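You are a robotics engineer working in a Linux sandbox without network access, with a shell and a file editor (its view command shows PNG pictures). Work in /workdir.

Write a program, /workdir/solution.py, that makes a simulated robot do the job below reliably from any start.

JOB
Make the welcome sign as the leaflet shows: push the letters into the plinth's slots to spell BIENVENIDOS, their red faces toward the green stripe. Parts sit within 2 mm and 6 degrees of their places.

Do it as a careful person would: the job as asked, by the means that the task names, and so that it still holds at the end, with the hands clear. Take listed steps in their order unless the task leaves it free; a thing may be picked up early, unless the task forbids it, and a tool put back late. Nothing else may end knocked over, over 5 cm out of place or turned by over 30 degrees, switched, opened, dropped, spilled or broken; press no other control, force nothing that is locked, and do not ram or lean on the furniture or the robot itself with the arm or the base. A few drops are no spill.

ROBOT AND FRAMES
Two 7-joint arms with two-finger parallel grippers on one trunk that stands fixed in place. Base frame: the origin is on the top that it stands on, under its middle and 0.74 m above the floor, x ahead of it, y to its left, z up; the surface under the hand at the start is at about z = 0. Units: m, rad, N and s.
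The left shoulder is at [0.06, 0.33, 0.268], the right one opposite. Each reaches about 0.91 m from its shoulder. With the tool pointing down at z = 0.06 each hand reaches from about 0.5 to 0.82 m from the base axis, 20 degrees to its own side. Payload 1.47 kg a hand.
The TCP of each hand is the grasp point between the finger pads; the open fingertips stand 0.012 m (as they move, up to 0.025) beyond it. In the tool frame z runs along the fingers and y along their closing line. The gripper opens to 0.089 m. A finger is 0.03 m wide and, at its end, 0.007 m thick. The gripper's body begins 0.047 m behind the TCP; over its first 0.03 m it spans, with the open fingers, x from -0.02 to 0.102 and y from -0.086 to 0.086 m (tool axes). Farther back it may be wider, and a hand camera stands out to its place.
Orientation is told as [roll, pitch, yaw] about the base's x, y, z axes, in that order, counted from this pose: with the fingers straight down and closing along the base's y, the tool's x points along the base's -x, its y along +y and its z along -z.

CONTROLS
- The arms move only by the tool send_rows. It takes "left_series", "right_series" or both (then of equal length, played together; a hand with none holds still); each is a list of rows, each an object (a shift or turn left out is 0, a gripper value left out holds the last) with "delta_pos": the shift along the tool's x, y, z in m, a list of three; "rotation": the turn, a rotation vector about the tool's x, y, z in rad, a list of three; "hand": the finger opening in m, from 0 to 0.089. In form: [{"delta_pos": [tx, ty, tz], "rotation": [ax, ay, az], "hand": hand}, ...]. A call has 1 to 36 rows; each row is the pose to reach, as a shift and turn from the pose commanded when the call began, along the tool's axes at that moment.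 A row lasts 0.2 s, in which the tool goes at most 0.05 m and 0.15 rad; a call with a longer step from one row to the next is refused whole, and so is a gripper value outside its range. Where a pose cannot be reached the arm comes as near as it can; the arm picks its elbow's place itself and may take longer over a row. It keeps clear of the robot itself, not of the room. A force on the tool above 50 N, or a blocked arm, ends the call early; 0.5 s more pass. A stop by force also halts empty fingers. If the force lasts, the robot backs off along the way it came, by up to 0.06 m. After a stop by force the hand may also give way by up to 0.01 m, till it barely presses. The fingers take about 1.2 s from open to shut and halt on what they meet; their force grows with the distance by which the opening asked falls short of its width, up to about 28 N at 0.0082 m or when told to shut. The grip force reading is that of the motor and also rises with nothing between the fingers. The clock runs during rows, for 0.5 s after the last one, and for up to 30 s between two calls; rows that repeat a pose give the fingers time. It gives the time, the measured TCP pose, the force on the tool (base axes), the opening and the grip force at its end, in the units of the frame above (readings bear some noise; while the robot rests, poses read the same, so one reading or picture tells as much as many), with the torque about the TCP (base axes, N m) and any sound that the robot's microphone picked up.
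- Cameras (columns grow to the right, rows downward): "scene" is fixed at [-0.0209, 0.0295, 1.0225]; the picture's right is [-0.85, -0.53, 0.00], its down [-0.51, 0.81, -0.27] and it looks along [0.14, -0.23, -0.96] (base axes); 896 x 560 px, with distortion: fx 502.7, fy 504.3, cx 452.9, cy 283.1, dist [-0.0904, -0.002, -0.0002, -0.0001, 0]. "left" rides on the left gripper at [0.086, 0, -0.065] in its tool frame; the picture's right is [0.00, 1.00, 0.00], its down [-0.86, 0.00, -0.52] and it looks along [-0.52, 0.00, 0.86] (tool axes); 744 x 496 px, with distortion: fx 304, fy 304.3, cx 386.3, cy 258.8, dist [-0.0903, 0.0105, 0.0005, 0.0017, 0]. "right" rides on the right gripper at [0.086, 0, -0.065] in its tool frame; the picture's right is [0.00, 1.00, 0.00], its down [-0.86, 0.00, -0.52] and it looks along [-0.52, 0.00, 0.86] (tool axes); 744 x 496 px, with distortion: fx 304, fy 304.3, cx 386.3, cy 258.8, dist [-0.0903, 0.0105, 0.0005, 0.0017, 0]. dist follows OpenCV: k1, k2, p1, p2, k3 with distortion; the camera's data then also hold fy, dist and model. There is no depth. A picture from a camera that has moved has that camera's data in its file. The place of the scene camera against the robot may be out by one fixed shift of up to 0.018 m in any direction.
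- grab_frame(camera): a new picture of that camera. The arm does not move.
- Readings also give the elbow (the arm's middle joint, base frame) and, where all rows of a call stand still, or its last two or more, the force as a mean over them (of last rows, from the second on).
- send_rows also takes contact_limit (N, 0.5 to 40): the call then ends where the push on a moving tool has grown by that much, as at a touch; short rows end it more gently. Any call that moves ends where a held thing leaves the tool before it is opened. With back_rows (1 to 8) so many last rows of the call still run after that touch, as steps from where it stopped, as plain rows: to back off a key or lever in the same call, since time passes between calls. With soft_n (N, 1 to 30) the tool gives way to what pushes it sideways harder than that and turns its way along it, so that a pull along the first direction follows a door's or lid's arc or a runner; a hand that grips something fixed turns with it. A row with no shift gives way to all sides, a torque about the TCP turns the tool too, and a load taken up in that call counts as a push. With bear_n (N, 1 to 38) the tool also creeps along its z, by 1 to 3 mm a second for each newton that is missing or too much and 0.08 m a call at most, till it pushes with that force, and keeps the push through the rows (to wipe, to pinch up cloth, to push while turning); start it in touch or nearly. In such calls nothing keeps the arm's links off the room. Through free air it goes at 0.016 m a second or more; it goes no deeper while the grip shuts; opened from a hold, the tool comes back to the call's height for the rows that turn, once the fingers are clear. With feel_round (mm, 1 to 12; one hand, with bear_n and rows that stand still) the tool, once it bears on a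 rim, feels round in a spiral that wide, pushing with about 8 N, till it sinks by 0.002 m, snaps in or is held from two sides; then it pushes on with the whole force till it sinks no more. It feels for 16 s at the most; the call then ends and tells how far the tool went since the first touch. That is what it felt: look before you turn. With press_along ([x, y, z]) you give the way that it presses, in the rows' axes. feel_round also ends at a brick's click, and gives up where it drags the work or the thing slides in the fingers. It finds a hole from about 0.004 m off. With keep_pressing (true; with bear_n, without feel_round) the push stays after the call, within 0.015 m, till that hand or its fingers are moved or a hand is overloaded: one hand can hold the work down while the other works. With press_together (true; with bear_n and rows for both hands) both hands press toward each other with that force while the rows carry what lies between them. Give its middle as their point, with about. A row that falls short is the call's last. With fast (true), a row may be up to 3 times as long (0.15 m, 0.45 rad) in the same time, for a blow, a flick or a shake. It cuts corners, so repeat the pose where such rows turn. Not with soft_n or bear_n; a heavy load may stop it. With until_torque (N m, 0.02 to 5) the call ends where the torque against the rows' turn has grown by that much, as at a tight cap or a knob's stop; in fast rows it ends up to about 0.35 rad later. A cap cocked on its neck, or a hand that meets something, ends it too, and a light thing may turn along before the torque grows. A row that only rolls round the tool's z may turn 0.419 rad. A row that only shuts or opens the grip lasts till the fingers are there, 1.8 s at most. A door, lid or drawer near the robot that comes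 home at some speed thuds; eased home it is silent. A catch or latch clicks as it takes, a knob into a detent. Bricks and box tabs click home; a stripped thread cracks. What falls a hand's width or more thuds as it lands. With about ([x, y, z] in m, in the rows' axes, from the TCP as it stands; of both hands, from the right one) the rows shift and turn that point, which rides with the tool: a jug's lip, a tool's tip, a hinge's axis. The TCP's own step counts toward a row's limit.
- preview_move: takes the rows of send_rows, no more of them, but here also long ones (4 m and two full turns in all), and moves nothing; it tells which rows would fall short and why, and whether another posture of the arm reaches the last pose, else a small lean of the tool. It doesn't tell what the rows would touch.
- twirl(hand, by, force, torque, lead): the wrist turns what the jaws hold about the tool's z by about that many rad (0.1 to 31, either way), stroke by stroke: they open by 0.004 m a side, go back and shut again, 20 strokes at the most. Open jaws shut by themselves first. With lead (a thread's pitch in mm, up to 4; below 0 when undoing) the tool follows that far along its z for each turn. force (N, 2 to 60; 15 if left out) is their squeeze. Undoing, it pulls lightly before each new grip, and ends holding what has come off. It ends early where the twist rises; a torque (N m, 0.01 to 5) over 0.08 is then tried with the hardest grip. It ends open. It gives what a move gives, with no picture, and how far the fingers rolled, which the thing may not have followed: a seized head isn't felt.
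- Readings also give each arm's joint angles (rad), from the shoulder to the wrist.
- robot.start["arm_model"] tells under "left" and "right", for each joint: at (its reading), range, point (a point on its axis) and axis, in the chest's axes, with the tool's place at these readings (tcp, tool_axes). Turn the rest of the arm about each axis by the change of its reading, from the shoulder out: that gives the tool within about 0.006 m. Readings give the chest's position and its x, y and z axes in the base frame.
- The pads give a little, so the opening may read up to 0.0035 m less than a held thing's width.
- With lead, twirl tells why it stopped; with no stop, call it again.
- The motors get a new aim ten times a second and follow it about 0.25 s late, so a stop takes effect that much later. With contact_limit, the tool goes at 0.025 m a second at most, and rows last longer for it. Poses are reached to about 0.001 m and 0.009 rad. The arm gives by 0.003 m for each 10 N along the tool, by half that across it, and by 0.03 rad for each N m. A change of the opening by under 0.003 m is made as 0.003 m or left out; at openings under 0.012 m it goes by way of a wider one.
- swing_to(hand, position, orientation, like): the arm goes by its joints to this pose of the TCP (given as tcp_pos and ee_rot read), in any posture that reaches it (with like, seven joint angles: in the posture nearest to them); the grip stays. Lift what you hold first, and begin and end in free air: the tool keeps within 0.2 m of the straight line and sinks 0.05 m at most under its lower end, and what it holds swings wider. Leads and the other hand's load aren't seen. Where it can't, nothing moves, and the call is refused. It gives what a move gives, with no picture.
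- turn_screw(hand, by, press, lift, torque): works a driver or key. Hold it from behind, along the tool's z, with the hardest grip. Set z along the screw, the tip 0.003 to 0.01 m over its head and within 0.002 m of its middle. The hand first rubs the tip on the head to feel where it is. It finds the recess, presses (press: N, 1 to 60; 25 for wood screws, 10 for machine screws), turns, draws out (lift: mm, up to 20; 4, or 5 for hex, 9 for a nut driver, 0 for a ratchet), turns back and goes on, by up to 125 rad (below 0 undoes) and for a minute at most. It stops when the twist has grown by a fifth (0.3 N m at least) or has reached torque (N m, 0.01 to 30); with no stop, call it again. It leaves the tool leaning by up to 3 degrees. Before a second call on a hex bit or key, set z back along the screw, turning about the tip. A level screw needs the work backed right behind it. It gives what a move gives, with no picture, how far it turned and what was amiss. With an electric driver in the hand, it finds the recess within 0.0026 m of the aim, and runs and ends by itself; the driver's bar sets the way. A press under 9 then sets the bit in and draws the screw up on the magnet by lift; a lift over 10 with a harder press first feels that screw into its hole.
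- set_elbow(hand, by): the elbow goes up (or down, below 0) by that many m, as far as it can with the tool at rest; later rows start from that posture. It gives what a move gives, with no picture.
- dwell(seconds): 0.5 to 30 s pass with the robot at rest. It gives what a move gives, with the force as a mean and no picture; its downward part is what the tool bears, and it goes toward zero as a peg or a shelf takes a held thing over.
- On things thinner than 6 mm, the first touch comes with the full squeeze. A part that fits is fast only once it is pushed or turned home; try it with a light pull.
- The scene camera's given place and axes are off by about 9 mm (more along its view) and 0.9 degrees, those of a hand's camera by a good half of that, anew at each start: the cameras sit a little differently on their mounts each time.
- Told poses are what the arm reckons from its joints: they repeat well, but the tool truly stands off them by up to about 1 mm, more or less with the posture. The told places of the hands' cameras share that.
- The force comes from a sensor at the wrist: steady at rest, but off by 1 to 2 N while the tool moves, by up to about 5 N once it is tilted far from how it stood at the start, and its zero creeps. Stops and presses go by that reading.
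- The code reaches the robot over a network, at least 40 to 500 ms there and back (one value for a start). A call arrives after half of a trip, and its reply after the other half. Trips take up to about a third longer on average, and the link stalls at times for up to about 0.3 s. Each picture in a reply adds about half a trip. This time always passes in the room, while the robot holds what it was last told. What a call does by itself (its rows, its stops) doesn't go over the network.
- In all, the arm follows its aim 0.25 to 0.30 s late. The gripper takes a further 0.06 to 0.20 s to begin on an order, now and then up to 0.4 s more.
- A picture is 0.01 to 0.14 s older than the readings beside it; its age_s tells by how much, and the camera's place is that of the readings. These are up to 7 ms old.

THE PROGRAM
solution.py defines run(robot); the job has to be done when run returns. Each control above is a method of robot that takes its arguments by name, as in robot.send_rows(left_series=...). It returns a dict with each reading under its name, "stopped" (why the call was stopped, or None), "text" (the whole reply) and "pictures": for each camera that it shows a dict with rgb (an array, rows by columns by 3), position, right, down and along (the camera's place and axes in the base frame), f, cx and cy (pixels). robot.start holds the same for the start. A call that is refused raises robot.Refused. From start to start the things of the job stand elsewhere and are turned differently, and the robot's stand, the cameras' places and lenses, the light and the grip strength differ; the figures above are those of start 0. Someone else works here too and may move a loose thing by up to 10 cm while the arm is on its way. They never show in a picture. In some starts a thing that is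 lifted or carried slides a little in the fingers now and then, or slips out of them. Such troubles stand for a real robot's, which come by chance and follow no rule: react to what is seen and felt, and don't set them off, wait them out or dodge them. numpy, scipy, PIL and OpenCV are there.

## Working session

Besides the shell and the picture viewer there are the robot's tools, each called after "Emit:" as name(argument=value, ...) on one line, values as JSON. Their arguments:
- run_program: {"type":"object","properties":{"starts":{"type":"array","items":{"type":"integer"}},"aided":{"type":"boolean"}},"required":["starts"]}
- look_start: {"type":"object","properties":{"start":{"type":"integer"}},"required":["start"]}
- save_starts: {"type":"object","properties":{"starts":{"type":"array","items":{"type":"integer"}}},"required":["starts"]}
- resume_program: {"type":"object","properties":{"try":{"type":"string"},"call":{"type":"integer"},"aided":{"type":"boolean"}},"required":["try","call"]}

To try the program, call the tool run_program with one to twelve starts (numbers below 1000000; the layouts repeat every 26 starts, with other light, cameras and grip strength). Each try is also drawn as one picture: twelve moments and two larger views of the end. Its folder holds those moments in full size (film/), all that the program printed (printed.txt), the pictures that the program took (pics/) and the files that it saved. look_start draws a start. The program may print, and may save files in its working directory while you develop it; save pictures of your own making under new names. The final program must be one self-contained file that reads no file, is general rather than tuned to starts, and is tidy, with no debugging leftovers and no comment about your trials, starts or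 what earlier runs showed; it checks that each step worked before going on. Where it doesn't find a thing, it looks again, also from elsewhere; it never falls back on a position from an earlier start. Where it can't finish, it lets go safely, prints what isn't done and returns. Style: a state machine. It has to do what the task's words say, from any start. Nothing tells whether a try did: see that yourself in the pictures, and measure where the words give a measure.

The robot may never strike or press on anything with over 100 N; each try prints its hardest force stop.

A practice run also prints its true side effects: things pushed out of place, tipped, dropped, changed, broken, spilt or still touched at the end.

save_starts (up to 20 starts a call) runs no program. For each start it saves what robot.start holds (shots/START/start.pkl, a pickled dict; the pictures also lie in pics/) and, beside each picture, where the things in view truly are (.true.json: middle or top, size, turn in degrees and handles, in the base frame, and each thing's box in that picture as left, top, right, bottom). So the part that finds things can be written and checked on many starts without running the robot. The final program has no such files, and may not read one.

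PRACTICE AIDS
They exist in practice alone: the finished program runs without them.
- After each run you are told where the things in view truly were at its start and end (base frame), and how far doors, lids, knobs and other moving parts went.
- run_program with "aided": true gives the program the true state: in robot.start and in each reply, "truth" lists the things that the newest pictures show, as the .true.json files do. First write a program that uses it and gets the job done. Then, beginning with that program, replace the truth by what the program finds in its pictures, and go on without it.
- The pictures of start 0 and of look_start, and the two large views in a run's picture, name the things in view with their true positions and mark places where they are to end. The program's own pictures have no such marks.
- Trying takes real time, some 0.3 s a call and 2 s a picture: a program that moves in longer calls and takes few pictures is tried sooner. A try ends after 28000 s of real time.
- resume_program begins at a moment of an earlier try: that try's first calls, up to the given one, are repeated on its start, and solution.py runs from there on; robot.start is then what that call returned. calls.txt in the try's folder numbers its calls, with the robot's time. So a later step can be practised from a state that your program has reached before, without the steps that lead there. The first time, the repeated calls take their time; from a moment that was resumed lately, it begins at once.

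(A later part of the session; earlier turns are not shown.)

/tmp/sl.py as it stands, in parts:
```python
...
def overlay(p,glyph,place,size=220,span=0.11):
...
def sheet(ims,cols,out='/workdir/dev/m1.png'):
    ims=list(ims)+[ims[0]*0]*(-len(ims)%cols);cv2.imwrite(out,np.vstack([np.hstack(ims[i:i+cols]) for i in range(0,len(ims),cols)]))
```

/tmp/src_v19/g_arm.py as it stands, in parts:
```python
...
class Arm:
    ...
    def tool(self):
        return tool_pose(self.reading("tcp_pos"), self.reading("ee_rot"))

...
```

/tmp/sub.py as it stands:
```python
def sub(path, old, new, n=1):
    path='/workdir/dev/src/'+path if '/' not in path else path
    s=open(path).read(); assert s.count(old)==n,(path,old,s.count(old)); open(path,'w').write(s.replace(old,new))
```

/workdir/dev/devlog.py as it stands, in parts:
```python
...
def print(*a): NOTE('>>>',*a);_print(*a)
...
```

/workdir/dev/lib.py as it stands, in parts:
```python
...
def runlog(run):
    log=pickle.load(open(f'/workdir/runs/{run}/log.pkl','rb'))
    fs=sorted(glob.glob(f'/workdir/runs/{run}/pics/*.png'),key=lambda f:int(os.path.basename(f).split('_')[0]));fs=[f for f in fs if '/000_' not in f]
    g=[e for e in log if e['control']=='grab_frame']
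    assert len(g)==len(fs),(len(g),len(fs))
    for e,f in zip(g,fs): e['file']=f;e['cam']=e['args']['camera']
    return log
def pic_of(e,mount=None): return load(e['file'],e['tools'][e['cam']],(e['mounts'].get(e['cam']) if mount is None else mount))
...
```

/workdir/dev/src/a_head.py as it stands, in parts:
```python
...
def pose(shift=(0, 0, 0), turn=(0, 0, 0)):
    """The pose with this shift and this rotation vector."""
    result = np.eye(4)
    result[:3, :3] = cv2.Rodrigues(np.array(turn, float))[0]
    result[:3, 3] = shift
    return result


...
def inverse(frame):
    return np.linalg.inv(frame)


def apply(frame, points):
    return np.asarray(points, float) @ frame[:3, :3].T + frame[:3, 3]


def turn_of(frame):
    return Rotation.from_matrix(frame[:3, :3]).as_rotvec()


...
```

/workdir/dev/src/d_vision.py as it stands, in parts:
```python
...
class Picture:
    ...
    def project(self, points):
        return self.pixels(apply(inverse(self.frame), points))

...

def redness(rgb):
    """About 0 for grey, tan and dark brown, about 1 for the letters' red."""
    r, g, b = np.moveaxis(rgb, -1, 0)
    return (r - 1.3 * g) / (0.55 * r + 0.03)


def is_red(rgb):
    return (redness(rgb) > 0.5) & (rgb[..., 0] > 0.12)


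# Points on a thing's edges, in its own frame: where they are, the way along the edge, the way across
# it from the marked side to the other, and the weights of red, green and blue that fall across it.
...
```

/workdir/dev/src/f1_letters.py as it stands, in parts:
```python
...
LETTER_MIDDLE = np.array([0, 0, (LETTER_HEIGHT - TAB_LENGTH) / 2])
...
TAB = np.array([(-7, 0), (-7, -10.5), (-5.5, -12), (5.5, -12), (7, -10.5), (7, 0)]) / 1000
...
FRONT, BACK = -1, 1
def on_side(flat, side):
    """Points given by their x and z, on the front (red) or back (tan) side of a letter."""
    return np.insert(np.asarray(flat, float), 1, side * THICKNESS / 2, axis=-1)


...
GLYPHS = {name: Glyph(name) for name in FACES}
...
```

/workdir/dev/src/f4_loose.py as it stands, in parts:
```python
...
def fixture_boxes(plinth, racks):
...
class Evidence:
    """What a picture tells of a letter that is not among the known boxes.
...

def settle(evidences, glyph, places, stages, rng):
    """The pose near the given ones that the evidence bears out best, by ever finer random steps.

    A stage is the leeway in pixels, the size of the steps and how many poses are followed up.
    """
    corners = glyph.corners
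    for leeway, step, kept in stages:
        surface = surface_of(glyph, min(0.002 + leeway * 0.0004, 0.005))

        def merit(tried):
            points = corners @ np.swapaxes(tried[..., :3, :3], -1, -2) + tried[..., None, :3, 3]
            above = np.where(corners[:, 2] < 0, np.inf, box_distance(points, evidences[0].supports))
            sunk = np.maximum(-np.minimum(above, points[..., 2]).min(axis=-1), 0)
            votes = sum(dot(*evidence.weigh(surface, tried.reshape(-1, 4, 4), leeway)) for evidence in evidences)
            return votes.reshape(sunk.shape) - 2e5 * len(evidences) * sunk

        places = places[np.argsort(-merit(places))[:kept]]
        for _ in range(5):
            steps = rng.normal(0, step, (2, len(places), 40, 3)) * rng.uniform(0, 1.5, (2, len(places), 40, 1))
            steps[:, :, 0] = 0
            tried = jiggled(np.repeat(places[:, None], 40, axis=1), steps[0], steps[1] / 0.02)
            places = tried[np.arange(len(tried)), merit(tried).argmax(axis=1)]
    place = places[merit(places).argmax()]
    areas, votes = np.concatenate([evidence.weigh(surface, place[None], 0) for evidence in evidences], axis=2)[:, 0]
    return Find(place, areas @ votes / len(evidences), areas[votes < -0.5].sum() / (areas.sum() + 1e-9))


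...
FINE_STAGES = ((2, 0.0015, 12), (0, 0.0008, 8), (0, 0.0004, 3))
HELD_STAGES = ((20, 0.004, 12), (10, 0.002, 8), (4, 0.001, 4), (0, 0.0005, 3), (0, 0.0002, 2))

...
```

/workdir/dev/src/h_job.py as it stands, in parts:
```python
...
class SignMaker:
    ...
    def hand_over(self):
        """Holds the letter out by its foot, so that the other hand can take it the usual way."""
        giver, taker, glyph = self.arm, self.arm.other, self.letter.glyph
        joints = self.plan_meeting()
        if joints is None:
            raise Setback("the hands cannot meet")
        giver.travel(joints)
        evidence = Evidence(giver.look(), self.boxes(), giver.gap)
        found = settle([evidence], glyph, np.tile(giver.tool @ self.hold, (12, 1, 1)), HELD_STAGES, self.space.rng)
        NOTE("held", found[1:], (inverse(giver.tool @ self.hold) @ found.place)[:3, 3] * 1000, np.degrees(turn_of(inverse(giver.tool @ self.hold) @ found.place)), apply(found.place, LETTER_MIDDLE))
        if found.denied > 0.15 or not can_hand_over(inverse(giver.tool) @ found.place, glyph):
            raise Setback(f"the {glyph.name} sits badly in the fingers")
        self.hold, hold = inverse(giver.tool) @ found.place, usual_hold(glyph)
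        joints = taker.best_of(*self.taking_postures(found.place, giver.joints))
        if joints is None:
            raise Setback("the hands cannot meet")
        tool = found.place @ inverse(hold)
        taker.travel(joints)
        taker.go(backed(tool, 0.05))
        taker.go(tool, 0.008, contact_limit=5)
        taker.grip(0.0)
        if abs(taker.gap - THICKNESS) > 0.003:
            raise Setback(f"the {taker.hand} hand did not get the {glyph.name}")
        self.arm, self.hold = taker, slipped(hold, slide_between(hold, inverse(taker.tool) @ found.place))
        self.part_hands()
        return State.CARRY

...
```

```bash
cd /workdir/dev; cat devlog.py exp8.py lib.py; cat /tmp/sub.py; cat /tmp/sl.py; cat /tmp/fake.py; ls /tmp/*.py /tmp/*.pkl
```

```text
import pickle as _pk, time as _tm, traceback as _tb
np.set_printoptions(precision=4, suppress=True, linewidth=220)
_LOG=[];TRUTH={};_OUT=[]
def NOTE(*a): _OUT.append(' '.join(map(str,a)))
_print=print
def print(*a): NOTE('>>>',*a);_print(*a)
_call=Cell.call
def _logged(self, control, **a):
    try: r=_call(self, control, **a)
    except Setback as e:
        NOTE('   !!',e);_LOG.append(dict(control=control,args=a,refused=str(e)));raise
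    if 'truth' in r: TRUTH['now']=r['truth']
    e=dict(control=control,args=a,reply={k:v for k,v in r.items() if k!='pictures'},tools={h:self.arms[h].tool for h in HANDS},joints={h:self.arms[h].joints for h in HANDS},gaps={h:self.arms[h].gap for h in HANDS},mounts={h:self.arms[h].mount for h in HANDS},n=len(_LOG)+1,job=_snap())
    _LOG.append(e)
    if control=='grab_frame':
        T=self.arms[a['camera']].tool if a['camera']!='scene' else np.eye(4)
        near=[t for t in r.get('truth',[]) if 'letter' in t['name'] and np.linalg.norm(np.array(t['centre'])-apply(T,(0,0,0.032)))<0.03]
        NOTE(f"   #{len(_LOG)} pic {a['camera']}", *[(t['name'][11:],'in tool',(apply(inverse(T),t['centre'])*1000).round(1),t['tilt']) for t in near])
    elif control=='dwell': pass
    elif control=='preview_move':
        NOTE(f"   #{len(_LOG)} preview {r['text'][:200]}")
    else:
        h=a.get('hand') or ('left' if 'left_series' in a else 'right')
        extra=[l[:120] for l in r['text'].split('\n') if not l.startswith(('left_','right_','clock','chest','head','pictures','truth','stopped')) and 'joints allow' not in l]
        mm=lambda v:' '.join('%.1f'%(x*1000) for x in v)
        NOTE(f"   #{len(_LOG)} {r['clock']} {control[:5]} {h[0]} [{mm(r[h+'_tcp_pos'])}] [{' '.join('%.1f'%x for x in np.degrees(r[h+'_ee_rot']))}] F{r[h+'_force']} g{r[h+'_finger_gap']*1000:.1f}", f"q{np.round(r[h+'_joint angles'],1).tolist()}".replace(' ','') if control=='swing_to' else '', ' '.join(f'{k[:4]}={v}' for k,v in a.items() if k in('contact_limit','bear_n','feel_round','soft_n')), (r['stopped'] or '').split(': ',1)[-1].split(';')[0][:70], *extra)
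    return r
Cell.call=_logged
_JOB=[]
def _snap():
    if not _JOB: return {}
    j=_JOB[0];return dict(plinth=j.plinth,filled=j.filled,hold=j.hold,letter=j.letter and j.letter.glyph.name,racks=list(j.racks),stock=[(l.glyph.name,l.place) for l in j.stock],easel=j.space.far_side,leaflet=j.space.leaflet and tuple(j.space.leaflet),place=j.letter and j.letter.place)
def run(robot):
    try:
        _JOB.append(SignMaker(robot))
        if '_run' in globals(): _run(_JOB[0])
        else: _JOB[0].run()
    except Exception: print(_tb.format_exc())
    _pk.dump(_LOG,open('log.pkl','wb'));open('notes.txt','w').write('\n'.join(_OUT)+'\n')
    _print('filled',_JOB[0].filled,'calls',len(_LOG),'clock',_JOB[0].cell.readings['clock'])
def down(x,y,z,yaw,pitch=0,roll=0): return tool_pose((x,y,z),np.radians([roll,pitch,yaw]))
def _truth_near(p):
    T=[t for t in TRUTH.get('now',[]) if 'letter' in t['name']]
    if not T: return None
    t=min(T,key=lambda t:np.linalg.norm(np.array(t['centre'])-p));return t['name'][11:],((p-np.array(t['centre']))*1000).round(1).tolist(),t['tilt']
_pg=SignMaker.plan_gathering
def _pg2(job):
    P=job.letter.place;NOTE('   vs truth',_truth_near(apply(P,LETTER_MIDDLE)),'tilt %.0f'%np.degrees(np.arccos(np.clip(P[2,2],-1,1))));return _pg(job)
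SignMaker.plan_gathering=_pg2
_rng=np.random.default_rng(int(_tm.time()*1000))
def _drop(job):
    arm=job.arm
    goal=arm.best_of(*job.putting_postures(arm.hand,job.hold))
    route=[arm.joints]+job.space.route(arm.hand,arm.joints,goal,arm.other.joints)
    u=_rng.random()
    if u<0.1 and arm.tool[2,2]<-0.99 and arm.tool[2,3]<0.2:
        arm.go(raised(arm.aim,-_rng.uniform(0.0,0.06)))
        arm.send([{"hand":0.016}]);return
    if u>0.75:
        for via in route[1:]: arm.swing(via)
        arm.go(job.beside_slot(_rng.uniform(0.02,0.09))@inverse(job.hold));arm.send([{"hand":0.016}]);return
    L=np.array([np.linalg.norm(tool_at(arm.hand,a)[:3,3]-tool_at(arm.hand,b)[:3,3])+0.02 for a,b in zip(route,route[1:])])
    k=_rng.choice(len(L),p=L/L.sum());s=_rng.uniform(0,0.9)
    for via in route[1:k+1]: arm.swing(via)
    q=route[k]+s*(route[k+1]-route[k])
    arm.swing(q)
    q2=q+(route[k+1]-q)*min(1,0.09/(L[k]*(1-s)))
    move=inverse(arm.aim)@tool_at(arm.hand,q2);n=max(3,int(np.ceil(np.linalg.norm(turn_of(move))/0.14)))
    arm.send([{"delta_pos":(move[:3,3]*i/n).tolist(),"rotation":(turn_of(move)*i/n).tolist(),**({"hand":0.016} if i==2 else {})} for i in range(1,n+1)])
    arm.aim=arm.tool
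_carry=SignMaker.carry;_dropped=set();_P=0.45
def _c(job):
    if job.filled in _dropped: return _carry(job)
    _dropped.add(job.filled)
    if _rng.random()>_P: return _carry(job)
    _drop(job);job.arm.grip(0.0);job.setbacks-=1
    raise Setback('INJECTED '+job.letter.glyph.name)
SignMaker.carry=_c
import glob,json,pickle,sys,time,os
from PIL import Image
exec(''.join(open(f).read() for f in sorted(glob.glob('/workdir/dev/src/*.py'))))
def NOTE(*a): print("   note",*a)
np.set_printoptions(precision=4, suppress=True, linewidth=220)
def load(path,tool,mount=None):
    d=json.load(open(path[:-4]+'.json'));d['rgb']=np.array(Image.open(path).convert('RGB'))
    p=Picture(d,tool,inverse(tool)@told_camera(d) if mount is None else mount);p.path=path;p.raw=d['rgb'];return p
def pics(run,cam): return [load(f) for f in sorted(glob.glob(f'/workdir/runs/{run}/pics/*_{cam}.png'))]
def yaw_of(P): return np.degrees(np.arctan2(P[1,0],P[0,0]))
def draw(p,pts,sc=2,col=(255,0,255),img=None):
    if img is None: img=cv2.resize(p.raw[...,::-1],None,fx=sc,fy=sc,interpolation=cv2.INTER_CUBIC)
    for u,v in p.project(pts): cv2.circle(img,(int(((u+.5)*sc-.5)*16),int(((v+.5)*sc-.5)*16)),12,col,-1,cv2.LINE_AA,4)
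    return img
def runlog(run):
    log=pickle.load(open(f'/workdir/runs/{run}/log.pkl','rb'))
    fs=sorted(glob.glob(f'/workdir/runs/{run}/pics/*.png'),key=lambda f:int(os.path.basename(f).split('_')[0]));fs=[f for f in fs if '/000_' not in f]
    g=[e for e in log if e['control']=='grab_frame']
    assert len(g)==len(fs),(len(g),len(fs))
    for e,f in zip(g,fs): e['file']=f;e['cam']=e['args']['camera']
    return log
def pic_of(e,mount=None): return load(e['file'],e['tools'][e['cam']],(e['mounts'].get(e['cam']) if mount is None else mount))
sys.path.append('/workdir/dev');from mont import mont
def sub(path, old, new, n=1):
    path='/workdir/dev/src/'+path if '/' not in path else path
    s=open(path).read(); assert s.count(old)==n,(path,old,s.count(old)); open(path,'w').write(s.replace(old,new))
exec(open('/workdir/dev/lib.py').read())
def NOTE(*a):pass
S=pickle.load(open('/tmp/S.pkl','rb'))
def leaflet_of(s):
    t=[t for ss in S if ss['run']==s['run'] for e in ss['es'] for t in e['reply']['truth'] if 'leaflet' in t['name'] and t['centre'][1]<0.3][0]
    return pose((*t['centre'][:2],0),np.radians(t['yaw'])*UP)@pose((0,-0.0965,0))
def boxes_of(s):
    j=s['es'][0]['job'];B=fixture_boxes(j['plinth'],j['racks'])+[letter_box(GLYPHS[g],p) for g,p in j['stock']]
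    for t in s['all']:
        if t is not s['truth'] and abs(t['centre'][2]-0.063)<1e-3 and t['tilt']==0:
            x=apply(inverse(j['plinth']),t['centre'])[0];k=abs(SLOT_X-x).argmin();B.append(letter_box(GLYPHS[WORD[k]],seat(j['plinth'],SLOT_X[k])))
    return B+[box(leaflet_of(s)@pose(turn=(np.radians(60),0,0)),(-0.21,0,-0.005),(0.21,0.3,0))]
def overlay(p,glyph,place,size=220,span=0.11):
    c=apply(place,LETTER_MIDDLE);u,v=p.project(c[None])[0];sc=size/(span/np.linalg.norm(p.frame[:3,3]-c)*304)
    M=np.array([[sc,0,size/2-sc*u],[0,sc,size/2-sc*v]]);im=cv2.warpAffine(p.raw[...,::-1].copy(),M,(size,size),flags=cv2.INTER_CUBIC)
    im=np.clip(im*1.25,0,255).astype(np.uint8)
    side=FRONT if facing(p,place)>0 else BACK
    for loop in [np.vstack((glyph.loops[0][:1],TAB,glyph.loops[0][1:]))]+glyph.loops[1:]:
        px=p.project(apply(place,on_side(loop,side)))@M[:,:2].T+M[:,2]
        cv2.polylines(im,[np.round(px*16).astype(np.int32)],True,(255,255,0) if side==FRONT else (255,0,0),1,cv2.LINE_AA,4)
    return im
def sheet(ims,cols,out='/workdir/dev/m1.png'):
    ims=list(ims)+[ims[0]*0]*(-len(ims)%cols);cv2.imwrite(out,np.vstack([np.hstack(ims[i:i+cols]) for i in range(0,len(ims),cols)]))
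class FakeRobot:
    class Refused(Exception): pass
    def __init__(s):
        s.start={}
        for h in HANDS:
            T=tool_at(h,PARKED);s.start.update({h+'_tcp_pos':T[:3,3],h+'_ee_rot':Rotation.from_matrix(T[:3,:3]@TOOL_DOWN).as_euler('xyz'),h+'_joint angles':PARKED,h+'_finger_gap':0.03})
def job_for(s):
    j=SignMaker(FakeRobot());d=s['es'][0]['job'];j.note_plinth(d['plinth']);j.racks=d['racks'];j.stock=[Letter(GLYPHS[g],p) for g,p in d['stock']];j.filled=min(d['filled'],10)
    j.space.leaflet=Easel(leaflet_of(s),0.215);return j
/tmp/R.pkl
/tmp/S.pkl
/tmp/an.py
/tmp/an2.py
/tmp/cal.pkl
/tmp/e1.py
/tmp/e2.py
/tmp/e3.py
/tmp/e4.py
/tmp/e5.py
/tmp/fake.py
/tmp/layouts.pkl
/tmp/map.py
/tmp/mont.py
/tmp/rect.py
/tmp/samples.py
/tmp/sl.py
/tmp/sub.py
/tmp/summ.py
/tmp/t.py
/tmp/t1.py
/tmp/t10.py
/tmp/t11.py
/tmp/t12.py
/tmp/t2.py
/tmp/t20.py
/tmp/t21.py
/tmp/t22.py
/tmp/t23.py
/tmp/t24.py
/tmp/t25.py
/tmp/t26.py
/tmp/t27.py
/tmp/t28.py
/tmp/t29.py
/tmp/t3.py
/tmp/t30.py
/tmp/t31.py
/tmp/t32.py
/tmp/t33.py
/tmp/t34.py
/tmp/t35.py
/tmp/t36.py
/tmp/t37.py
/tmp/t38.py
/tmp/t39.py
/tmp/t4.py
/tmp/t40.py
/tmp/t41.py
/tmp/t42.py
/tmp/t43.py
/tmp/t44.py
/tmp/t5.py
/tmp/t6.py
/tmp/t7.py
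/tmp/t8.py
/tmp/t9.py
```

```bash
cd /workdir; cp -r dev/src /tmp/src_v20; cat > /tmp/t50.py <<'E'
exec(open('/tmp/sl.py').read())
log=runlog('020_start5')
for e in log:
    if e.get('n') in (342,380,418): print(e['n'],e['file'],e['job']['letter']);
fs=[e for e in log if e.get('n') in (342,380,418)]
ims=[cv2.imread(e['file']) for e in fs]
cv2.imwrite('/workdir/dev/m1.png',np.hstack(ims[:2]))
E
python3 /tmp/t50.py; grep -n "HAND_OVER" -A8 runs/020_start5/notes.txt | cut -c1-220 | head -40
```

```text
342 /workdir/runs/020_start5/pics/388_right.png E
380 /workdir/runs/020_start5/pics/428_right.png E
418 /workdir/runs/020_start5/pics/468_right.png E
450:gather right HAND_OVER (np.float64(0.043800000000000006), np.float64(0.0318), array([-0., -0., -1.]), np.float64(0.009799994341952374)) [0.     2.9345 3.    ] [-0.  1. -0.]
451-   #331 537.6 swing r [151.1 112.5 217.0] [-1.3 -0.4 -68.0] F[-0.1, 0.4, 0.2] g30.0 q[2.0,-0.0,-0.6,2.1,-0.0,1.1,-0.6]  
452-   #332 540.5 swing r [334.3 -2.2 189.9] [-0.1 -0.1 -3.9] F[-0.2, 0.6, 0.0] g30.0 q[2.4,-0.7,-1.3,2.2,-0.7,1.2,-1.6]  
453-   #333 541.5 send_ r [334.3 -2.1 189.8] [-0.1 -0.1 -3.9] F[-0.2, 0.7, 0.0] g44.1   
454-   #334 547.6 send_ r [333.7 -2.5 55.4] [-0.1 -0.1 -3.9] F[-0.1, 0.5, 0.2] g44.1  cont=8 
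455-   #335 549.9 send_ r [334.0 -2.4 25.7] [-0.1 -0.1 -4.0] F[0.0, 0.4, 0.0] g44.1  cont=4 
456-   #336 551.4 send_ r [334.1 -2.5 25.9] [-0.1 -0.1 -3.9] F[0.0, 0.5, 0.3] g31.5   
457-   #337 553.0 send_ r [334.1 -2.8 56.1] [-0.1 -0.1 -3.9] F[0.0, 0.9, -0.2] g31.5   
458-   #338 554.7 send_ r [333.7 -2.8 190.0] [-0.2 -0.1 -3.9] F[0.0, 0.8, -0.4] g31.5   
459:== HAND_OVER
460-   #339 557.5 swing r [150.0 55.2 195.6] [0.8 -0.7 -73.5] F[0.0, 0.4, -0.5] g31.5 q[2.4,-0.4,-1.0,2.3,-0.4,1.1,-0.2]  
461-   #340 560.7 swing r [250.1 -13.0 237.7] [0.1 -45.1 89.8] F[-0.2, 0.6, 0.1] g31.5 q[0.8,-0.7,0.1,2.8,1.0,0.6,1.7]  
462-   #342 pic right ('e', 'in tool', array([-19.6,  -0.7,  21.6]), 47)
463-held (np.float64(-1147.1239562931391), np.float64(0.5304348177696543)) [ 1.4498 -0.3153 -2.4344] [-3.5395  9.7515 -8.0594] [0.256  0.0158 0.2348]
464:>>> HAND_OVER: the E sits badly in the fingers
465-== RECOVER
466-   #343 563.2 send_ r [250.3 -13.1 237.4] [0.1 -45.1 89.9] F[0.0, 0.6, 0.0] g31.5   
467-== LAY_DOWN
468-   #344 566.6 swing r [314.6 76.0 190.4] [0.0 0.2 -95.7] F[-0.5, 0.8, -0.2] g31.5 q[0.8,0.1,0.2,2.1,-0.0,1.0,-0.4]  
469-   #345 568.3 send_ r [313.4 75.9 61.7] [0.0 0.2 -95.8] F[-0.1, 1.0, 0.3] g31.5   
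470-   #346 571.9 send_ r [313.9 75.9 25.5] [0.0 0.1 -95.8] F[-0.1, 0.6, 0.6] g31.5  cont=3 the force on the tool changed by as much as was asked
471-   #347 572.8 send_ r [313.8 75.8 26.0] [0.0 0.1 -95.8] F[-0.5, 0.6, -0.1] g31.5   
472-   #348 574.2 send_ r [313.8 75.8 26.0] [0.0 0.1 -95.8] F[-0.4, 0.6, 0.1] g47.5   
--
494:gather right HAND_OVER (np.float64(0.043800000000000006), np.float64(0.0318), array([ 0., -0., -1.]), np.float64(0.009799994342894304)) [-0.      2.9345  3.    ] [-0.  1. -0.]
495-   #369 606.5 swing r [311.9 74.9 205.5] [1.0 0.9 -71.2] F[0.0, 0.7, 0.1] g29.6 q[-0.4,0.4,1.6,2.1,-0.5,1.1,-0.5]  
496-   #370 607.7 swing r [313.6 79.0 190.5] [-0.1 -0.2 -97.2] F[0.0, 1.0, -0.5] g29.6 q[-0.1,0.2,1.2,2.1,-0.2,1.0,-0.3]  
497-   #371 608.8 send_ r [313.6 79.1 190.2] [-0.1 -0.2 -97.2] F[0.1, 0.9, -0.4] g43.7   
498-   #372 614.9 send_ r [313.5 78.5 55.6] [-0.1 -0.2 -97.2] F[0.0, 0.6, -0.1] g43.7  cont=8 
499-   #373 617.2 send_ r [313.8 78.7 26.0] [-0.1 -0.2 -97.2] F[-0.3, 0.8, -0.3] g43.7  cont=4 
500-   #374 618.7 send_ r [313.8 78.8 25.9] [-0.1 -0.2 -97.2] F[-0.2, 0.8, -0.1] g31.5   
501-   #375 620.3 send_ r [313.8 78.2 56.0] [-0.1 -0.2 -97.2] F[0.0, 0.7, -0.5] g31.5   
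502-   #376 622.0 send_ r [313.7 78.4 190.3] [-0.1 -0.2 -97.2] F[-0.4, 0.7, -0.4] g31.5   
503:== HAND_OVER
504-   #377 624.8 swing r [197.6 -42.9 215.5] [0.5 -6.7 163.9] F[0.5, 0.7, -0.8] g31.5 q[0.1,-0.8,0.8,2.5,0.6,1.4,0.8]  
505-   #378 626.6 swing r [249.5 -13.4 237.2] [0.2 -45.3 90.0] F[-0.5, 0.5, -0.2] g31.5 q[0.1,-0.9,0.6,2.8,1.4,1.1,1.5]  
506-   #380 pic right ('e', 'in tool', array([-21.9,  -0.6,  20.9]), 45)
507-held (np.float64(-1311.4572033891643), np.float64(0.5596279550069604)) [2.1829 2.3314 2.7813] [ -0.3382  12.4461 -10.8367] [0.2568 0.0201 0.2375]
508:>>> HAND_OVER: the E sits badly in the fingers
509-== RECOVER
```

View /workdir/dev/m1.png

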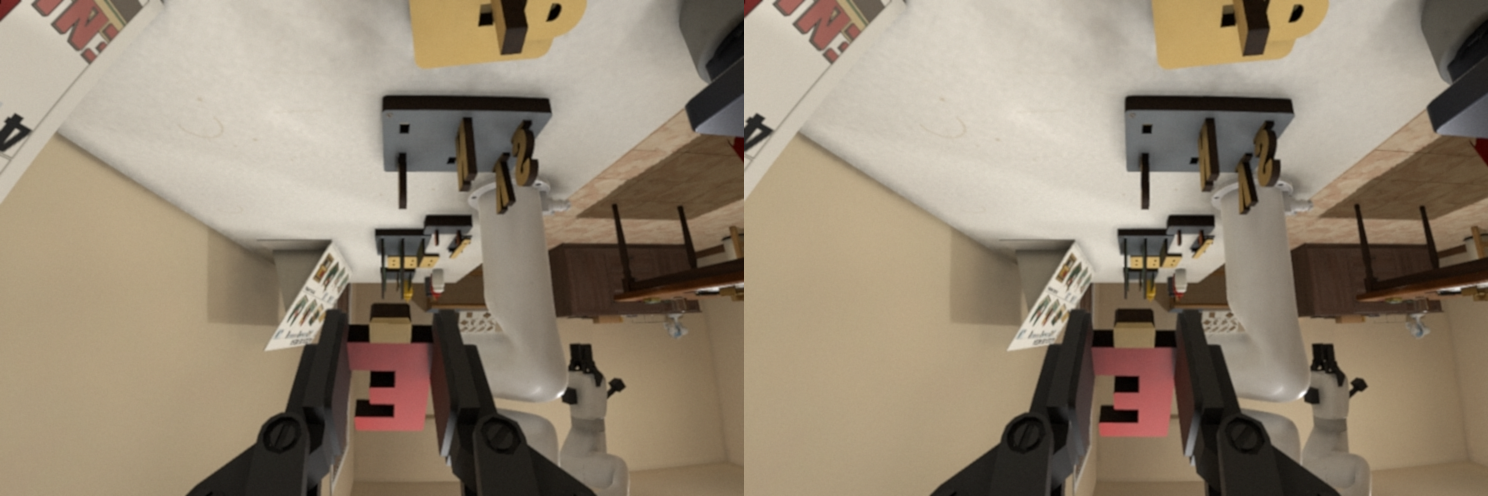

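```bash
cd /workdir; cat > /tmp/t50.py <<'E'
exec(open('/tmp/sl.py').read())
log=runlog('020_start5')
fs=[e for e in log if e.get('n') in (342,380,418)]
ims=[]
for e in fs:
    p=pic_of(e);j=e['job'];g=GLYPHS[j['letter']]
    for uv in ((400,355),(410,400),(400,425),(390,330),(360,332),(390,311),(200,350),(365,400)): print(uv,p.raw[uv[1],uv[0]],p.rgb[uv[1],uv[0]],round(float(redness(p.rgb[uv[1],uv[0]])),2))
    B=fixture_boxes(j['plinth'],j['racks'])
    ev=Evidence(p,B,e['gaps']['right'])
    place=p.tool@j['hold']
    crop=lambda im:cv2.resize(im[280:470,300:490],None,fx=2.5,fy=2.5,interpolation=cv2.INTER_NEAREST)
    im=p.raw[...,::-1].copy()
    for loop in [np.vstack((g.loops[0][:1],TAB,g.loops[0][1:]))]:
        cv2.polylines(im,[np.round(p.project(apply(place,on_side(loop,FRONT)))*16).astype(np.int32)],True,(255,255,0),1,cv2.LINE_AA,4)
    ims+=[crop(im),crop(((ev.votes[...,::-1]+1)*127).astype(np.uint8)),crop(cv2.cvtColor(np.clip(ev.depth*1000,0,255).astype(np.uint8),cv2.COLOR_GRAY2BGR))]
sheet(ims[:6],3)
E
python3 /tmp/t50.py
```

```text
(400, 355) [135  74  71] [0.6553 0.3737 0.3859] 0.43
(410, 400) [174  93  90] [0.8447 0.4697 0.4891] 0.47
(400, 425) [187 100  96] [0.9078 0.5051 0.5217] 0.47
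(390, 330) [135 113  78] [0.6553 0.5707 0.4239] -0.22
(360, 332) [9 6 3] [0.0437 0.0303 0.0163] 0.08
(390, 311) [23 16  8] [0.1117 0.0808 0.0435] 0.07
(200, 350) [176 157 128] [0.8544 0.7929 0.6957] -0.35
(365, 400) [41 31 21] [0.199  0.1566 0.1141] -0.03
(400, 355) [136  73  71] [0.6445 0.3596 0.3757] 0.46
(410, 400) [178  96  92] [0.8436 0.4729 0.4868] 0.46
(400, 425) [189 104 100] [0.8957 0.5123 0.5291] 0.44
(390, 330) [136 115  77] [0.6445 0.5665 0.4074] -0.24
(360, 332) [11  5  2] [0.0521 0.0246 0.0106] 0.34
(390, 311) [26 18  9] [0.1232 0.0887 0.0476] 0.08
(200, 350) [179 160 129] [0.8483 0.7882 0.6825] -0.36
(365, 400) [126 107  81] [0.5972 0.5271 0.4286] -0.25
(400, 355) [132  72  70] [0.6535 0.3692 0.3867] 0.45
(410, 400) [169  89  88] [0.8366 0.4564 0.4862] 0.5
(400, 425) [179  95  93] [0.8861 0.4872 0.5138] 0.49
(390, 330) [130 108  74] [0.6436 0.5538 0.4088] -0.2
(360, 332) [8 4 2] [0.0396 0.0205 0.011 ] 0.25
(390, 311) [25 16  9] [0.1238 0.0821 0.0497] 0.17
(200, 350) [171 152 123] [0.8465 0.7795 0.6796] -0.34
(365, 400) [119 102  77] [0.5891 0.5231 0.4254] -0.26
```

View /workdir/dev/m1.png

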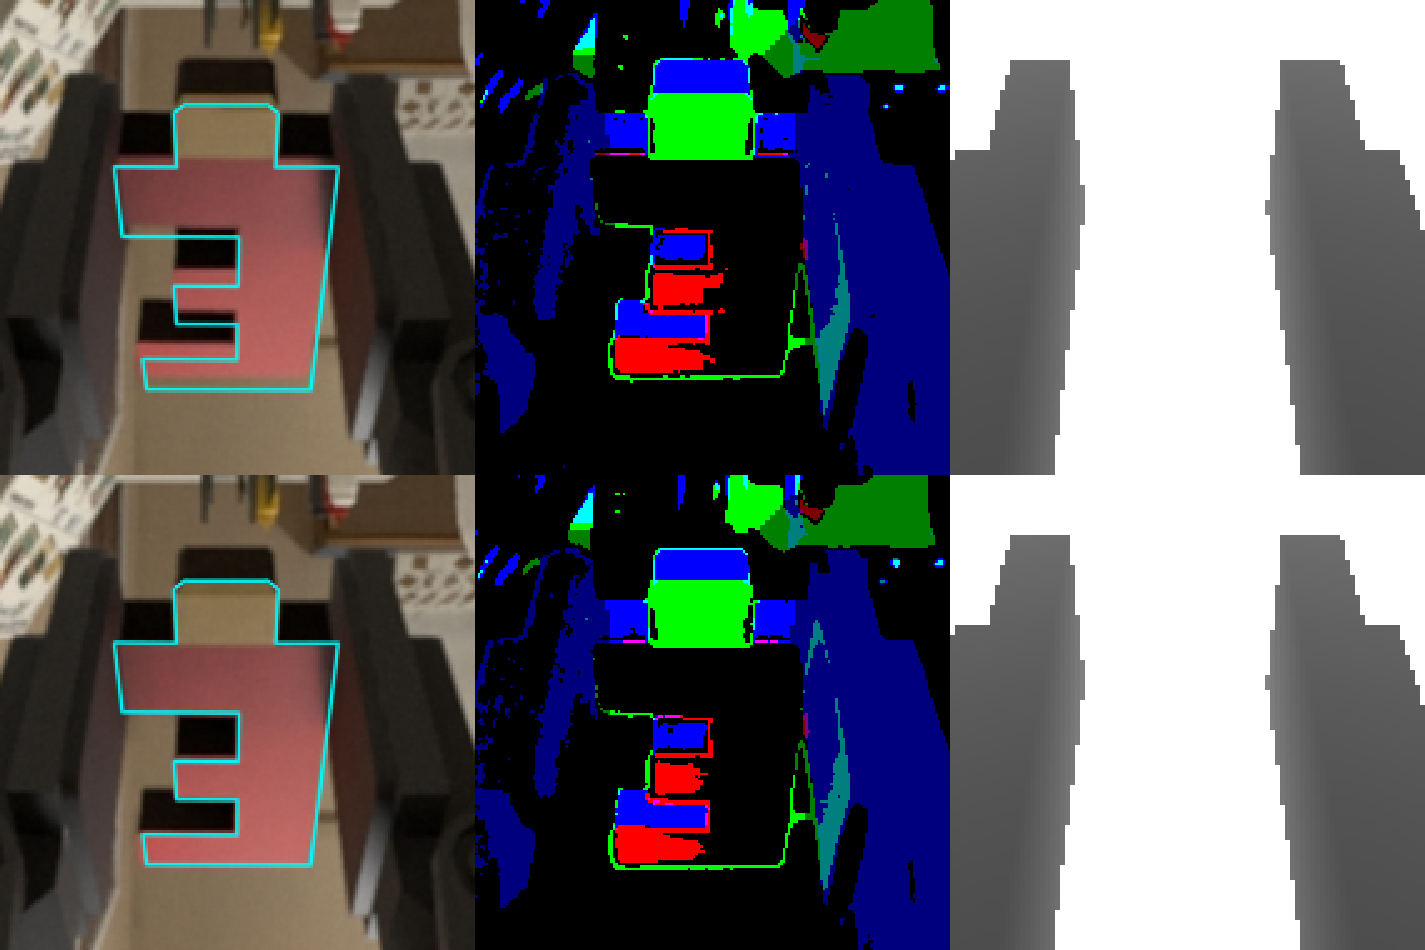

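```bash
cd /workdir; cat > /tmp/e.py <<'E'
exec(open('/tmp/sub.py').read())
sub('d_vision.py','''def redness(rgb):
    """About 0 for grey, tan and dark brown, about 1 for the letters' red."""
    r, g, b = np.moveaxis(rgb, -1, 0)
    return (r - 1.3 * g) / (0.55 * r + 0.03)


def is_red(rgb):
    return (redness(rgb) > 0.5) & (rgb[..., 0] > 0.12)
''','''def is_red(rgb):
    """The letters' red, also where a sheen makes it pale."""
    r, g, b = np.moveaxis(rgb, -1, 0)
    return (r > 0.12) & (r > 1.8 * g + 0.02) | (r > 0.4) & (r > 1.3 * g) & (b > 0.86 * g)
''')
E
python3 /tmp/e.py; grep -n redness dev/src/*; cat > /tmp/t51.py <<'E'
exec(open('/tmp/sl.py').read())
log=runlog('020_start5')
fs=[e for e in log if e.get('n') in (342,380,418)]
ims=[];rng=np.random.default_rng(0)
for e in fs:
    p=pic_of(e);j=e['job'];g=GLYPHS[j['letter']]
    B=fixture_boxes(j['plinth'],j['racks'])
    ev=Evidence(p,B,e['gaps']['right'])
    tr=[t for t in e['reply']['truth'] if 'letter' in t['name'] and t['centre'][2]>0.2][0]
    for off in (np.eye(4),pose((0.006,0,0.004),(0,0.2,0)),pose((-0.008,0,0.005),(0,-0.2,0))):
        place=p.tool@off@j['hold'];t=time.time()
        f=settle([ev],g,np.tile(place,(12,1,1)),HELD_STAGES,rng)
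        print(f[1:],(apply(inverse(p.tool),apply(f.place,LETTER_MIDDLE))-apply(inverse(p.tool),tr['centre']))*1000,np.degrees(turn_of(inverse(p.tool)@f.place@inverse(j['hold']))),np.degrees(np.arccos(f.place[2,2])),tr['tilt'],time.time()-t)
        ims.append(overlay(p,g,f.place,300,0.09))
sheet(ims,3)
E
python3 /tmp/t51.py
```

```text
(np.float64(5645.034894548342), np.float64(0.06149686609025968)) [-1.0215 -0.5451  1.4674] [-1.3965  0.9372  1.56  ] 46.002338593865325 47 0.2892904281616211
(np.float64(5361.566143187481), np.float64(0.09097941552647883)) [ 3.7319 -0.1628 -2.7671] [-3.7842  3.1781  1.9021] 48.290511641044446 47 0.22684478759765625
(np.float64(5691.483110340149), np.float64(0.06143811125490622)) [-0.2444  0.5452  1.3753] [0.3326 2.1052 1.0936] 47.137009082641086 47 0.22747421264648438
(np.float64(5324.5205040586425), np.float64(0.07799800013866105)) [ 2.383   0.3322 -1.6781] [-3.4952  1.3591  1.1055] 46.36844803774702 45 0.2854158878326416
(np.float64(5300.59778736433), np.float64(0.08989253089245583)) [ 2.7762 -0.4012 -1.7433] [-3.2909  1.858   1.7532] 46.89953274692701 45 0.2416672706604004
(np.float64(5690.072695394428), np.float64(0.046099708996369386)) [-4.7338  0.2486  4.1634] [ 0.2761 -2.1702  1.2007] 42.80795216869006 45 0.23894166946411133
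(np.float64(5550.926687126742), np.float64(0.07192313232804669)) [ 1.6763  0.4864 -0.7578] [-3.2272  0.4528  0.8272] 45.56379136852357 45 0.27402329444885254
(np.float64(5499.825627489506), np.float64(0.0772282848003452)) [ 3.3175 -0.4145 -1.3472] [-0.7251  1.8301  0.9106] 46.92500275156836 45 0.2291407585144043
(np.float64(5813.417692278457), np.float64(0.05181931415366318)) [0.2359 0.2206 1.1973] [0.5072 0.6382 0.6123] 45.72040489316707 45 0.22668933868408203
```

View /workdir/dev/m1.png

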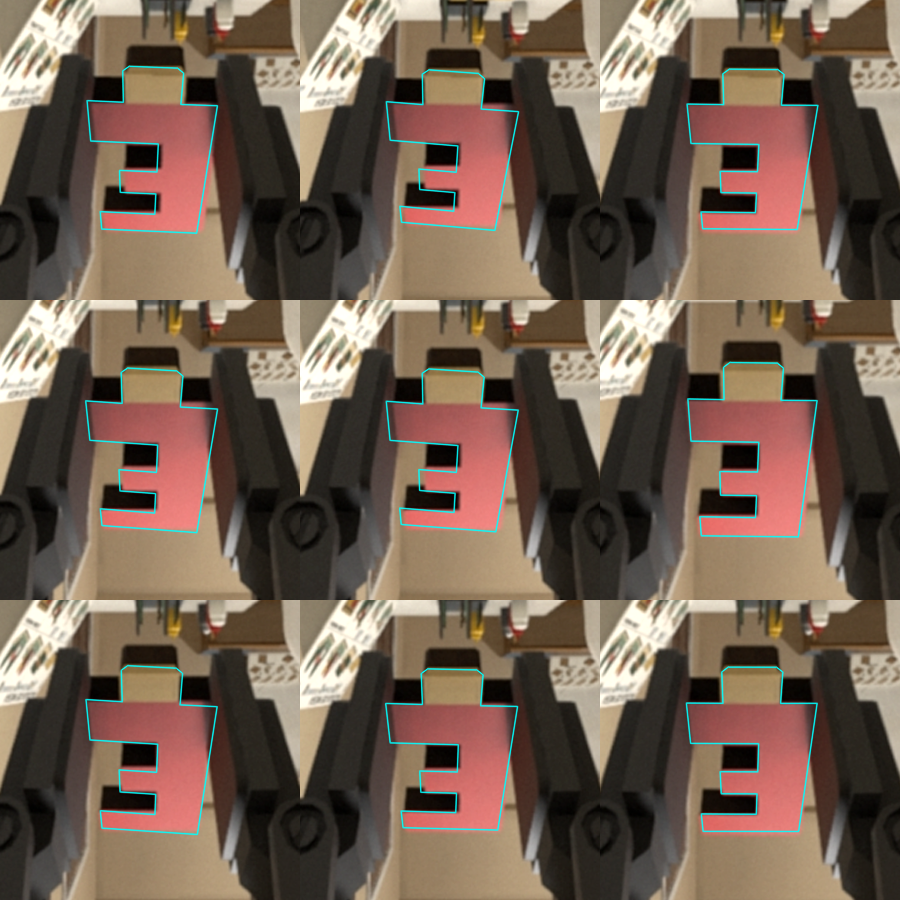

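```bash
cd /workdir; cat > /tmp/e.py <<'E'
exec(open('/tmp/sub.py').read())
sub('f4_loose.py','''def settle(evidences, glyph, places, stages, rng):
    """The pose near the given ones that the evidence bears out best, by ever finer random steps.

    A stage is the leeway in pixels, the size of the steps and how many poses are followed up.
    """
    corners = glyph.corners
''','''def settle(evidences, glyph, places, stages, rng, pinched=None):
    """The pose near the given ones that the evidence bears out best, by ever finer random steps.

    A stage is the leeway in pixels, the size of the steps and how many poses are followed up.
    A letter that is pinched along an axis can only slide across that axis and turn about it.
    """
    corners = glyph.corners
    freedoms = np.array([np.eye(3)] * 2)
    if pinched is not None:
        freedoms = np.array([np.eye(3) - np.outer(pinched, pinched), np.outer(pinched, pinched)])
''')
sub('f4_loose.py','''            steps[:, :, 0] = 0
''','''            steps = steps @ freedoms[:, None]
            steps[:, :, 0] = 0
''')
E
python3 /tmp/e.py; sed -i 's/HELD_STAGES,rng)/HELD_STAGES,rng,p.tool[:3,1])/' /tmp/t51.py; python3 /tmp/t51.py
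```

```text
(np.float64(5440.84804850001), np.float64(0.06438901062367433)) [1.5456 0.6909 0.0324] [ 0.      3.5055 -0.    ] 48.528355481688834 47 0.28395938873291016
(np.float64(5263.787219267194), np.float64(0.06507427010651816)) [ 2.9062  0.6909 -0.9725] [-0.     3.959  0.   ] 48.981866314550125 47 0.22323918342590332
(np.float64(5479.854261969174), np.float64(0.06662683455485784)) [1.2536 0.6909 0.2013] [ 0.      3.1767 -0.    ] 48.19950349748544 47 0.23106074333190918
(np.float64(4625.874217006599), np.float64(0.16732392930586115)) [ 5.9572  0.6086 -3.7356] [-0.      1.9428  0.    ] 46.908139779778224 45 0.26962828636169434
(np.float64(5267.749041276891), np.float64(0.06699125342255788)) [ 2.2606  0.6086 -0.5262] [0.     2.4442 0.    ] 47.409507526815844 45 0.24195265769958496
(np.float64(5363.451190081762), np.float64(0.07866217275727987)) [ 1.1457  0.6086 -0.0294] [-0.      1.1681 -0.    ] 46.133437073633 45 0.21992993354797363
(np.float64(5658.138471934909), np.float64(0.04798180861917318)) [1.7985 0.2695 0.2236] [-0.      1.6989 -0.    ] 46.77874137313587 45 0.27095556259155273
(np.float64(5653.260565386498), np.float64(0.05303587668137913)) [1.8591 0.2695 0.0257] [0.     1.3782 0.    ] 46.45804705087048 45 0.22645020484924316
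(np.float64(5593.588587123979), np.float64(0.049100099127141056)) [ 2.746   0.2695 -0.5454] [-0.     2.031 -0.   ] 47.11078769467209 45 0.22177433967590332
```

```bash
cd /workdir; cat > /tmp/e.py <<'E'
exec(open('/tmp/sub.py').read())
sub('f4_loose.py','''    A letter that is pinched along an axis can only slide across that axis and turn about it.
    """
    corners = glyph.corners
    freedoms = np.array([np.eye(3)] * 2)
    if pinched is not None:
        freedoms = np.array([np.eye(3) - np.outer(pinched, pinched), np.outer(pinched, pinched)])
''','''    A letter that is pinched along an axis can only turn about that.
    """
    corners, freedom = glyph.corners, np.eye(3) if pinched is None else np.outer(pinched, pinched)
''')
sub('f4_loose.py','''            steps = steps @ freedoms[:, None]
''','')
sub('f4_loose.py','steps[0], steps[1] / 0.02)','steps[0], steps[1] @ freedom / 0.02)')
E
python3 /tmp/e.py; for st in "((20, 0.004, 12), (10, 0.002, 8), (4, 0.001, 4), (0, 0.0005, 3), (0, 0.0002, 2))" "((8, 0.004, 12), (4, 0.002, 12), (0, 0.002, 8), (0, 0.001, 8), (0, 0.0007, 4),(0, 0.0005, 4), (0, 0.0003, 2))" "((4, 0.004, 12),(2, 0.002, 12))+((0, 0.001, 8),)*3+((0, 0.0005, 4),)*3"; do sed "1a HELD_STAGES=$st" /tmp/t51.py > /tmp/t52.py; python3 /tmp/t52.py | sed 's/np.float64//g'; echo; done
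```

```text
((5144.24066719748), (0.09772887938036488)) [ 3.8418 -0.5745 -2.1093] [0.     3.8671 0.    ] 48.889949144670645 47 0.28627467155456543
((5241.48101126594), (0.10348728680020182)) [ 2.2746 -0.6566 -0.8451] [-0.      3.3276  0.    ] 48.35041281004292 47 0.21793127059936523
((5401.497262111201), (0.0638996942335759)) [ 2.0402  0.8594 -0.462 ] [ 0.      3.4914 -0.    ] 48.51423766132796 47 0.21818852424621582
((5269.3265292747365), (0.08386620625186844)) [ 2.0703  0.6812 -0.7155] [ 0.      1.8043 -0.    ] 46.76965206379741 45 0.27211427688598633
((5281.6217993755945), (0.08578502291074343)) [ 2.294  -0.6082 -0.6973] [0.     2.2715 0.    ] 47.23685032870895 45 0.22395586967468262
((5556.123934290454), (0.04715531239743062)) [-0.2679  0.823   1.4166] [-0.      0.9281 -0.    ] 45.89341407633656 45 0.22867608070373535
((5627.452305374369), (0.051098988257045556)) [ 2.6557  0.5371 -0.7335] [-0.      1.4338 -0.    ] 46.51364052686633 45 0.26787328720092773
((5389.279386796424), (0.09009367415673872)) [ 4.2464 -0.8743 -1.8322] [0.     2.8372 0.    ] 47.916987086305035 45 0.2297651767730713
((5536.923161578606), (0.05292019321458049)) [ 3.4492  0.5657 -1.0918] [-0.      2.4603 -0.    ] 47.5401383934666 45 0.22269272804260254

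((5616.997269116633), (0.05080918484893121)) [-1.0836  0.8393  2.0752] [0.     1.6791 0.    ] 46.701950721103564 47 0.6430530548095703
((5620.21587771006), (0.04823218586286566)) [-1.7899  0.8829  2.5734] [-0.      1.3165  0.    ] 46.33934408348943 47 0.6083319187164307
((5610.921477753656), (0.048327671470766206)) [-2.0191  0.9107  2.8134] [ 0.      1.3939 -0.    ] 46.41674732655124 47 0.5923805236816406
((5645.938407221929), (0.038850261423410665)) [-2.2373  0.7503  2.7125] [-0.      0.0161 -0.    ] 44.98146176507666 45 0.630089521408081
((5646.930908723127), (0.03885315529547213)) [-2.3088  0.7565  2.7719] [0.     0.0077 0.    ] 44.97301401696948 45 0.6076273918151855
((5649.5993646752195), (0.03901838178487579)) [-2.3685  0.7635  2.9941] [-0.      0.2618 -0.    ] 45.22715233411019 45 0.6146457195281982
((5809.014301649287), (0.04309706459418)) [-1.8234  0.4131  2.7403] [ 0.     -0.4287 -0.    ] 44.6511417538326 45 0.5890858173370361
((5814.962779838417), (0.04466156461365552)) [-0.9846  0.4968  2.0489] [ 0.     -0.0777  0.    ] 45.00213310257488 45 0.5762004852294922
((5807.310396573732), (0.044639490582812795)) [-1.151   0.5208  2.2429] [-0.     -0.1124 -0.    ] 44.96745831046633 45 0.6083993911743164

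((5621.097790022266), (0.05243996541294146)) [-0.9351  0.8935  1.9496] [0.     1.7113 0.    ] 46.7341632102278 47 0.9244687557220459
((5620.267770682301), (0.05250708024769243)) [-1.0207  0.9046  2.03  ] [-0.      1.7679  0.    ] 46.790725129827145 47 0.8448736667633057
((5615.1641637262765), (0.04847198416074157)) [-1.8951  0.9051  2.7612] [ 0.      1.5709 -0.    ] 46.59370790509086 47 0.8336904048919678
((5649.5730178096), (0.03911835181552454)) [-2.1019  0.7559  2.8547] [0.     0.4451 0.    ] 45.41041476887626 45 0.8569660186767578
((5648.851344024891), (0.03913810348437574)) [-2.1973  0.7802  2.931 ] [0.     0.4367 0.    ] 45.40207518063775 45 0.8385777473449707
((5644.607670561673), (0.04084918015096521)) [-3.2349  0.7678  3.5874] [-0.     -0.3399 -0.    ] 44.625445825842284 45 0.8560018539428711
((5809.803211981328), (0.04472587023060647)) [-0.6808  0.484   1.842 ] [-0.      0.0321 -0.    ] 45.11188478727139 45 0.7847824096679688
((5817.162346998639), (0.043234618209408396)) [-1.4104  0.4532  2.4241] [ 0.     -0.2773  0.    ] 44.802561000225005 45 0.7585964202880859
((5810.435756330415), (0.0431949182750173)) [-1.539   0.4713  2.5395] [-0.     -0.3447 -0.    ] 44.735129544931695 45 0.7625551223754883
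```

```bash
cd /workdir; cat > /tmp/e.py <<'E'
exec(open('/tmp/sub.py').read())
sub('f4_loose.py','HELD_STAGES = ((20, 0.004, 12), (10, 0.002, 8), (4, 0.001, 4), (0, 0.0005, 3), (0, 0.0002, 2))','HELD_STAGES = ((8, 0.004, 12), (4, 0.002, 12), (0, 0.002, 8), (0, 0.001, 8), (0, 0.0007, 4), (0, 0.0004, 3))')
sub('h_job.py','''        found = settle([evidence], glyph, np.tile(giver.tool @ self.hold, (12, 1, 1)), HELD_STAGES, self.space.rng)
''','''        expected = np.tile(giver.tool @ self.hold, (12, 1, 1))
        found = settle([evidence], glyph, expected, HELD_STAGES, self.space.rng, giver.tool[:3, 1])
''')
E
python3 /tmp/e.py; grep -n "ALIGN" runs/020_start*/notes.txt | grep ">>>" | head -3; grep -n "in tool" runs/020_start5/notes.txt | head -12 | cut -c1-150;  grep -n "in tool" runs/020_start15/notes.txt | head -12 | cut -c1-150; grep -h "fit_rack" runs/01[4-9]*/notes.txt | awk 'NF<=6{print $2}' | sort -n | head -30 | tr '\n' ' '; ls runs
```

```text
runs/020_start5/notes.txt:84:>>> ALIGN: the right hand was stopped short
runs/020_start5/notes.txt:94:>>> ALIGN: the right hand was stopped short
runs/020_start5/notes.txt:104:>>> ALIGN: the right hand was stopped short
81:   #78 pic right ('b', 'in tool', array([-0.1, -0.5, 58.6]), 2)
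91:   #84 pic right ('b', 'in tool', array([ 1.9,  0.1, 58. ]), 1)
101:   #90 pic right ('b', 'in tool', array([ 3.6,  1.4, 56.7]), 3)
111:   #96 pic right ('b', 'in tool', array([ 4.4,  1.7, 56.6]), 5)
121:   #102 pic right ('b', 'in tool', array([ 5. ,  2.1, 55.7]), 7)
131:   #108 pic right ('b', 'in tool', array([ 6.1,  2.7, 55.5]), 8)
141:   #114 pic right ('b', 'in tool', array([ 7.2,  1.9, 55.6]), 10)
151:   #120 pic right ('b', 'in tool', array([ 8.9,  1.1, 54.4]), 12)
161:   #126 pic right ('b', 'in tool', array([10. ,  1.6, 54.3]), 14)
171:   #132 pic right ('b', 'in tool', array([10.9,  1.1, 53.4]), 16)
181:   #138 pic right ('b', 'in tool', array([13.4,  0.4, 52.4]), 19)
191:   #144 pic right ('b', 'in tool', array([14.5,  0.4, 52.1]), 22)
81:   #78 pic right ('b', 'in tool', array([ 0.4, -0.6, 27.3]), 2)
84:   #81 pic right ('b', 'in tool', array([-0.3,  0.6, 28.2]), 2)
115:   #101 pic right ('i', 'in tool', array([-4. ,  0.5, 26. ]), 0)
118:   #104 pic right ('i', 'in tool', array([-3.8, -0. , 26.5]), 0)
149:   #124 pic right ('e', 'in tool', array([ 0.4, -0.1, 26.7]), 0)
152:   #127 pic right ('e', 'in tool', array([ 0.6, -0. , 26.2]), 0)
183:   #147 pic right ('n', 'in tool', array([ 0.8, -0.3, 26.5]), 0)
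186:   #150 pic right ('n', 'in tool', array([ 0.6, -0.1, 26.5]), 0)
45 49 58 59 63 63 63 64 64 66 67 67 75 75 78 81 82 83 87 87 88 89 89 92 93 94 95 96 96 97 002_start1
004_start0
005_start9
006_start20
007_start20
008_start30
008_start44
008_start9
009_start9
010_start9
011_start20
012_start0
013_start0
014_start0
015_start0
016_start0
017_start0
017_start1
017_start2
017_start3
018_start15
018_start18
018_start2
018_start20
018_start4
018_start9
019_start10
019_start15
019_start24
019_start5
020_start15
020_start5
```

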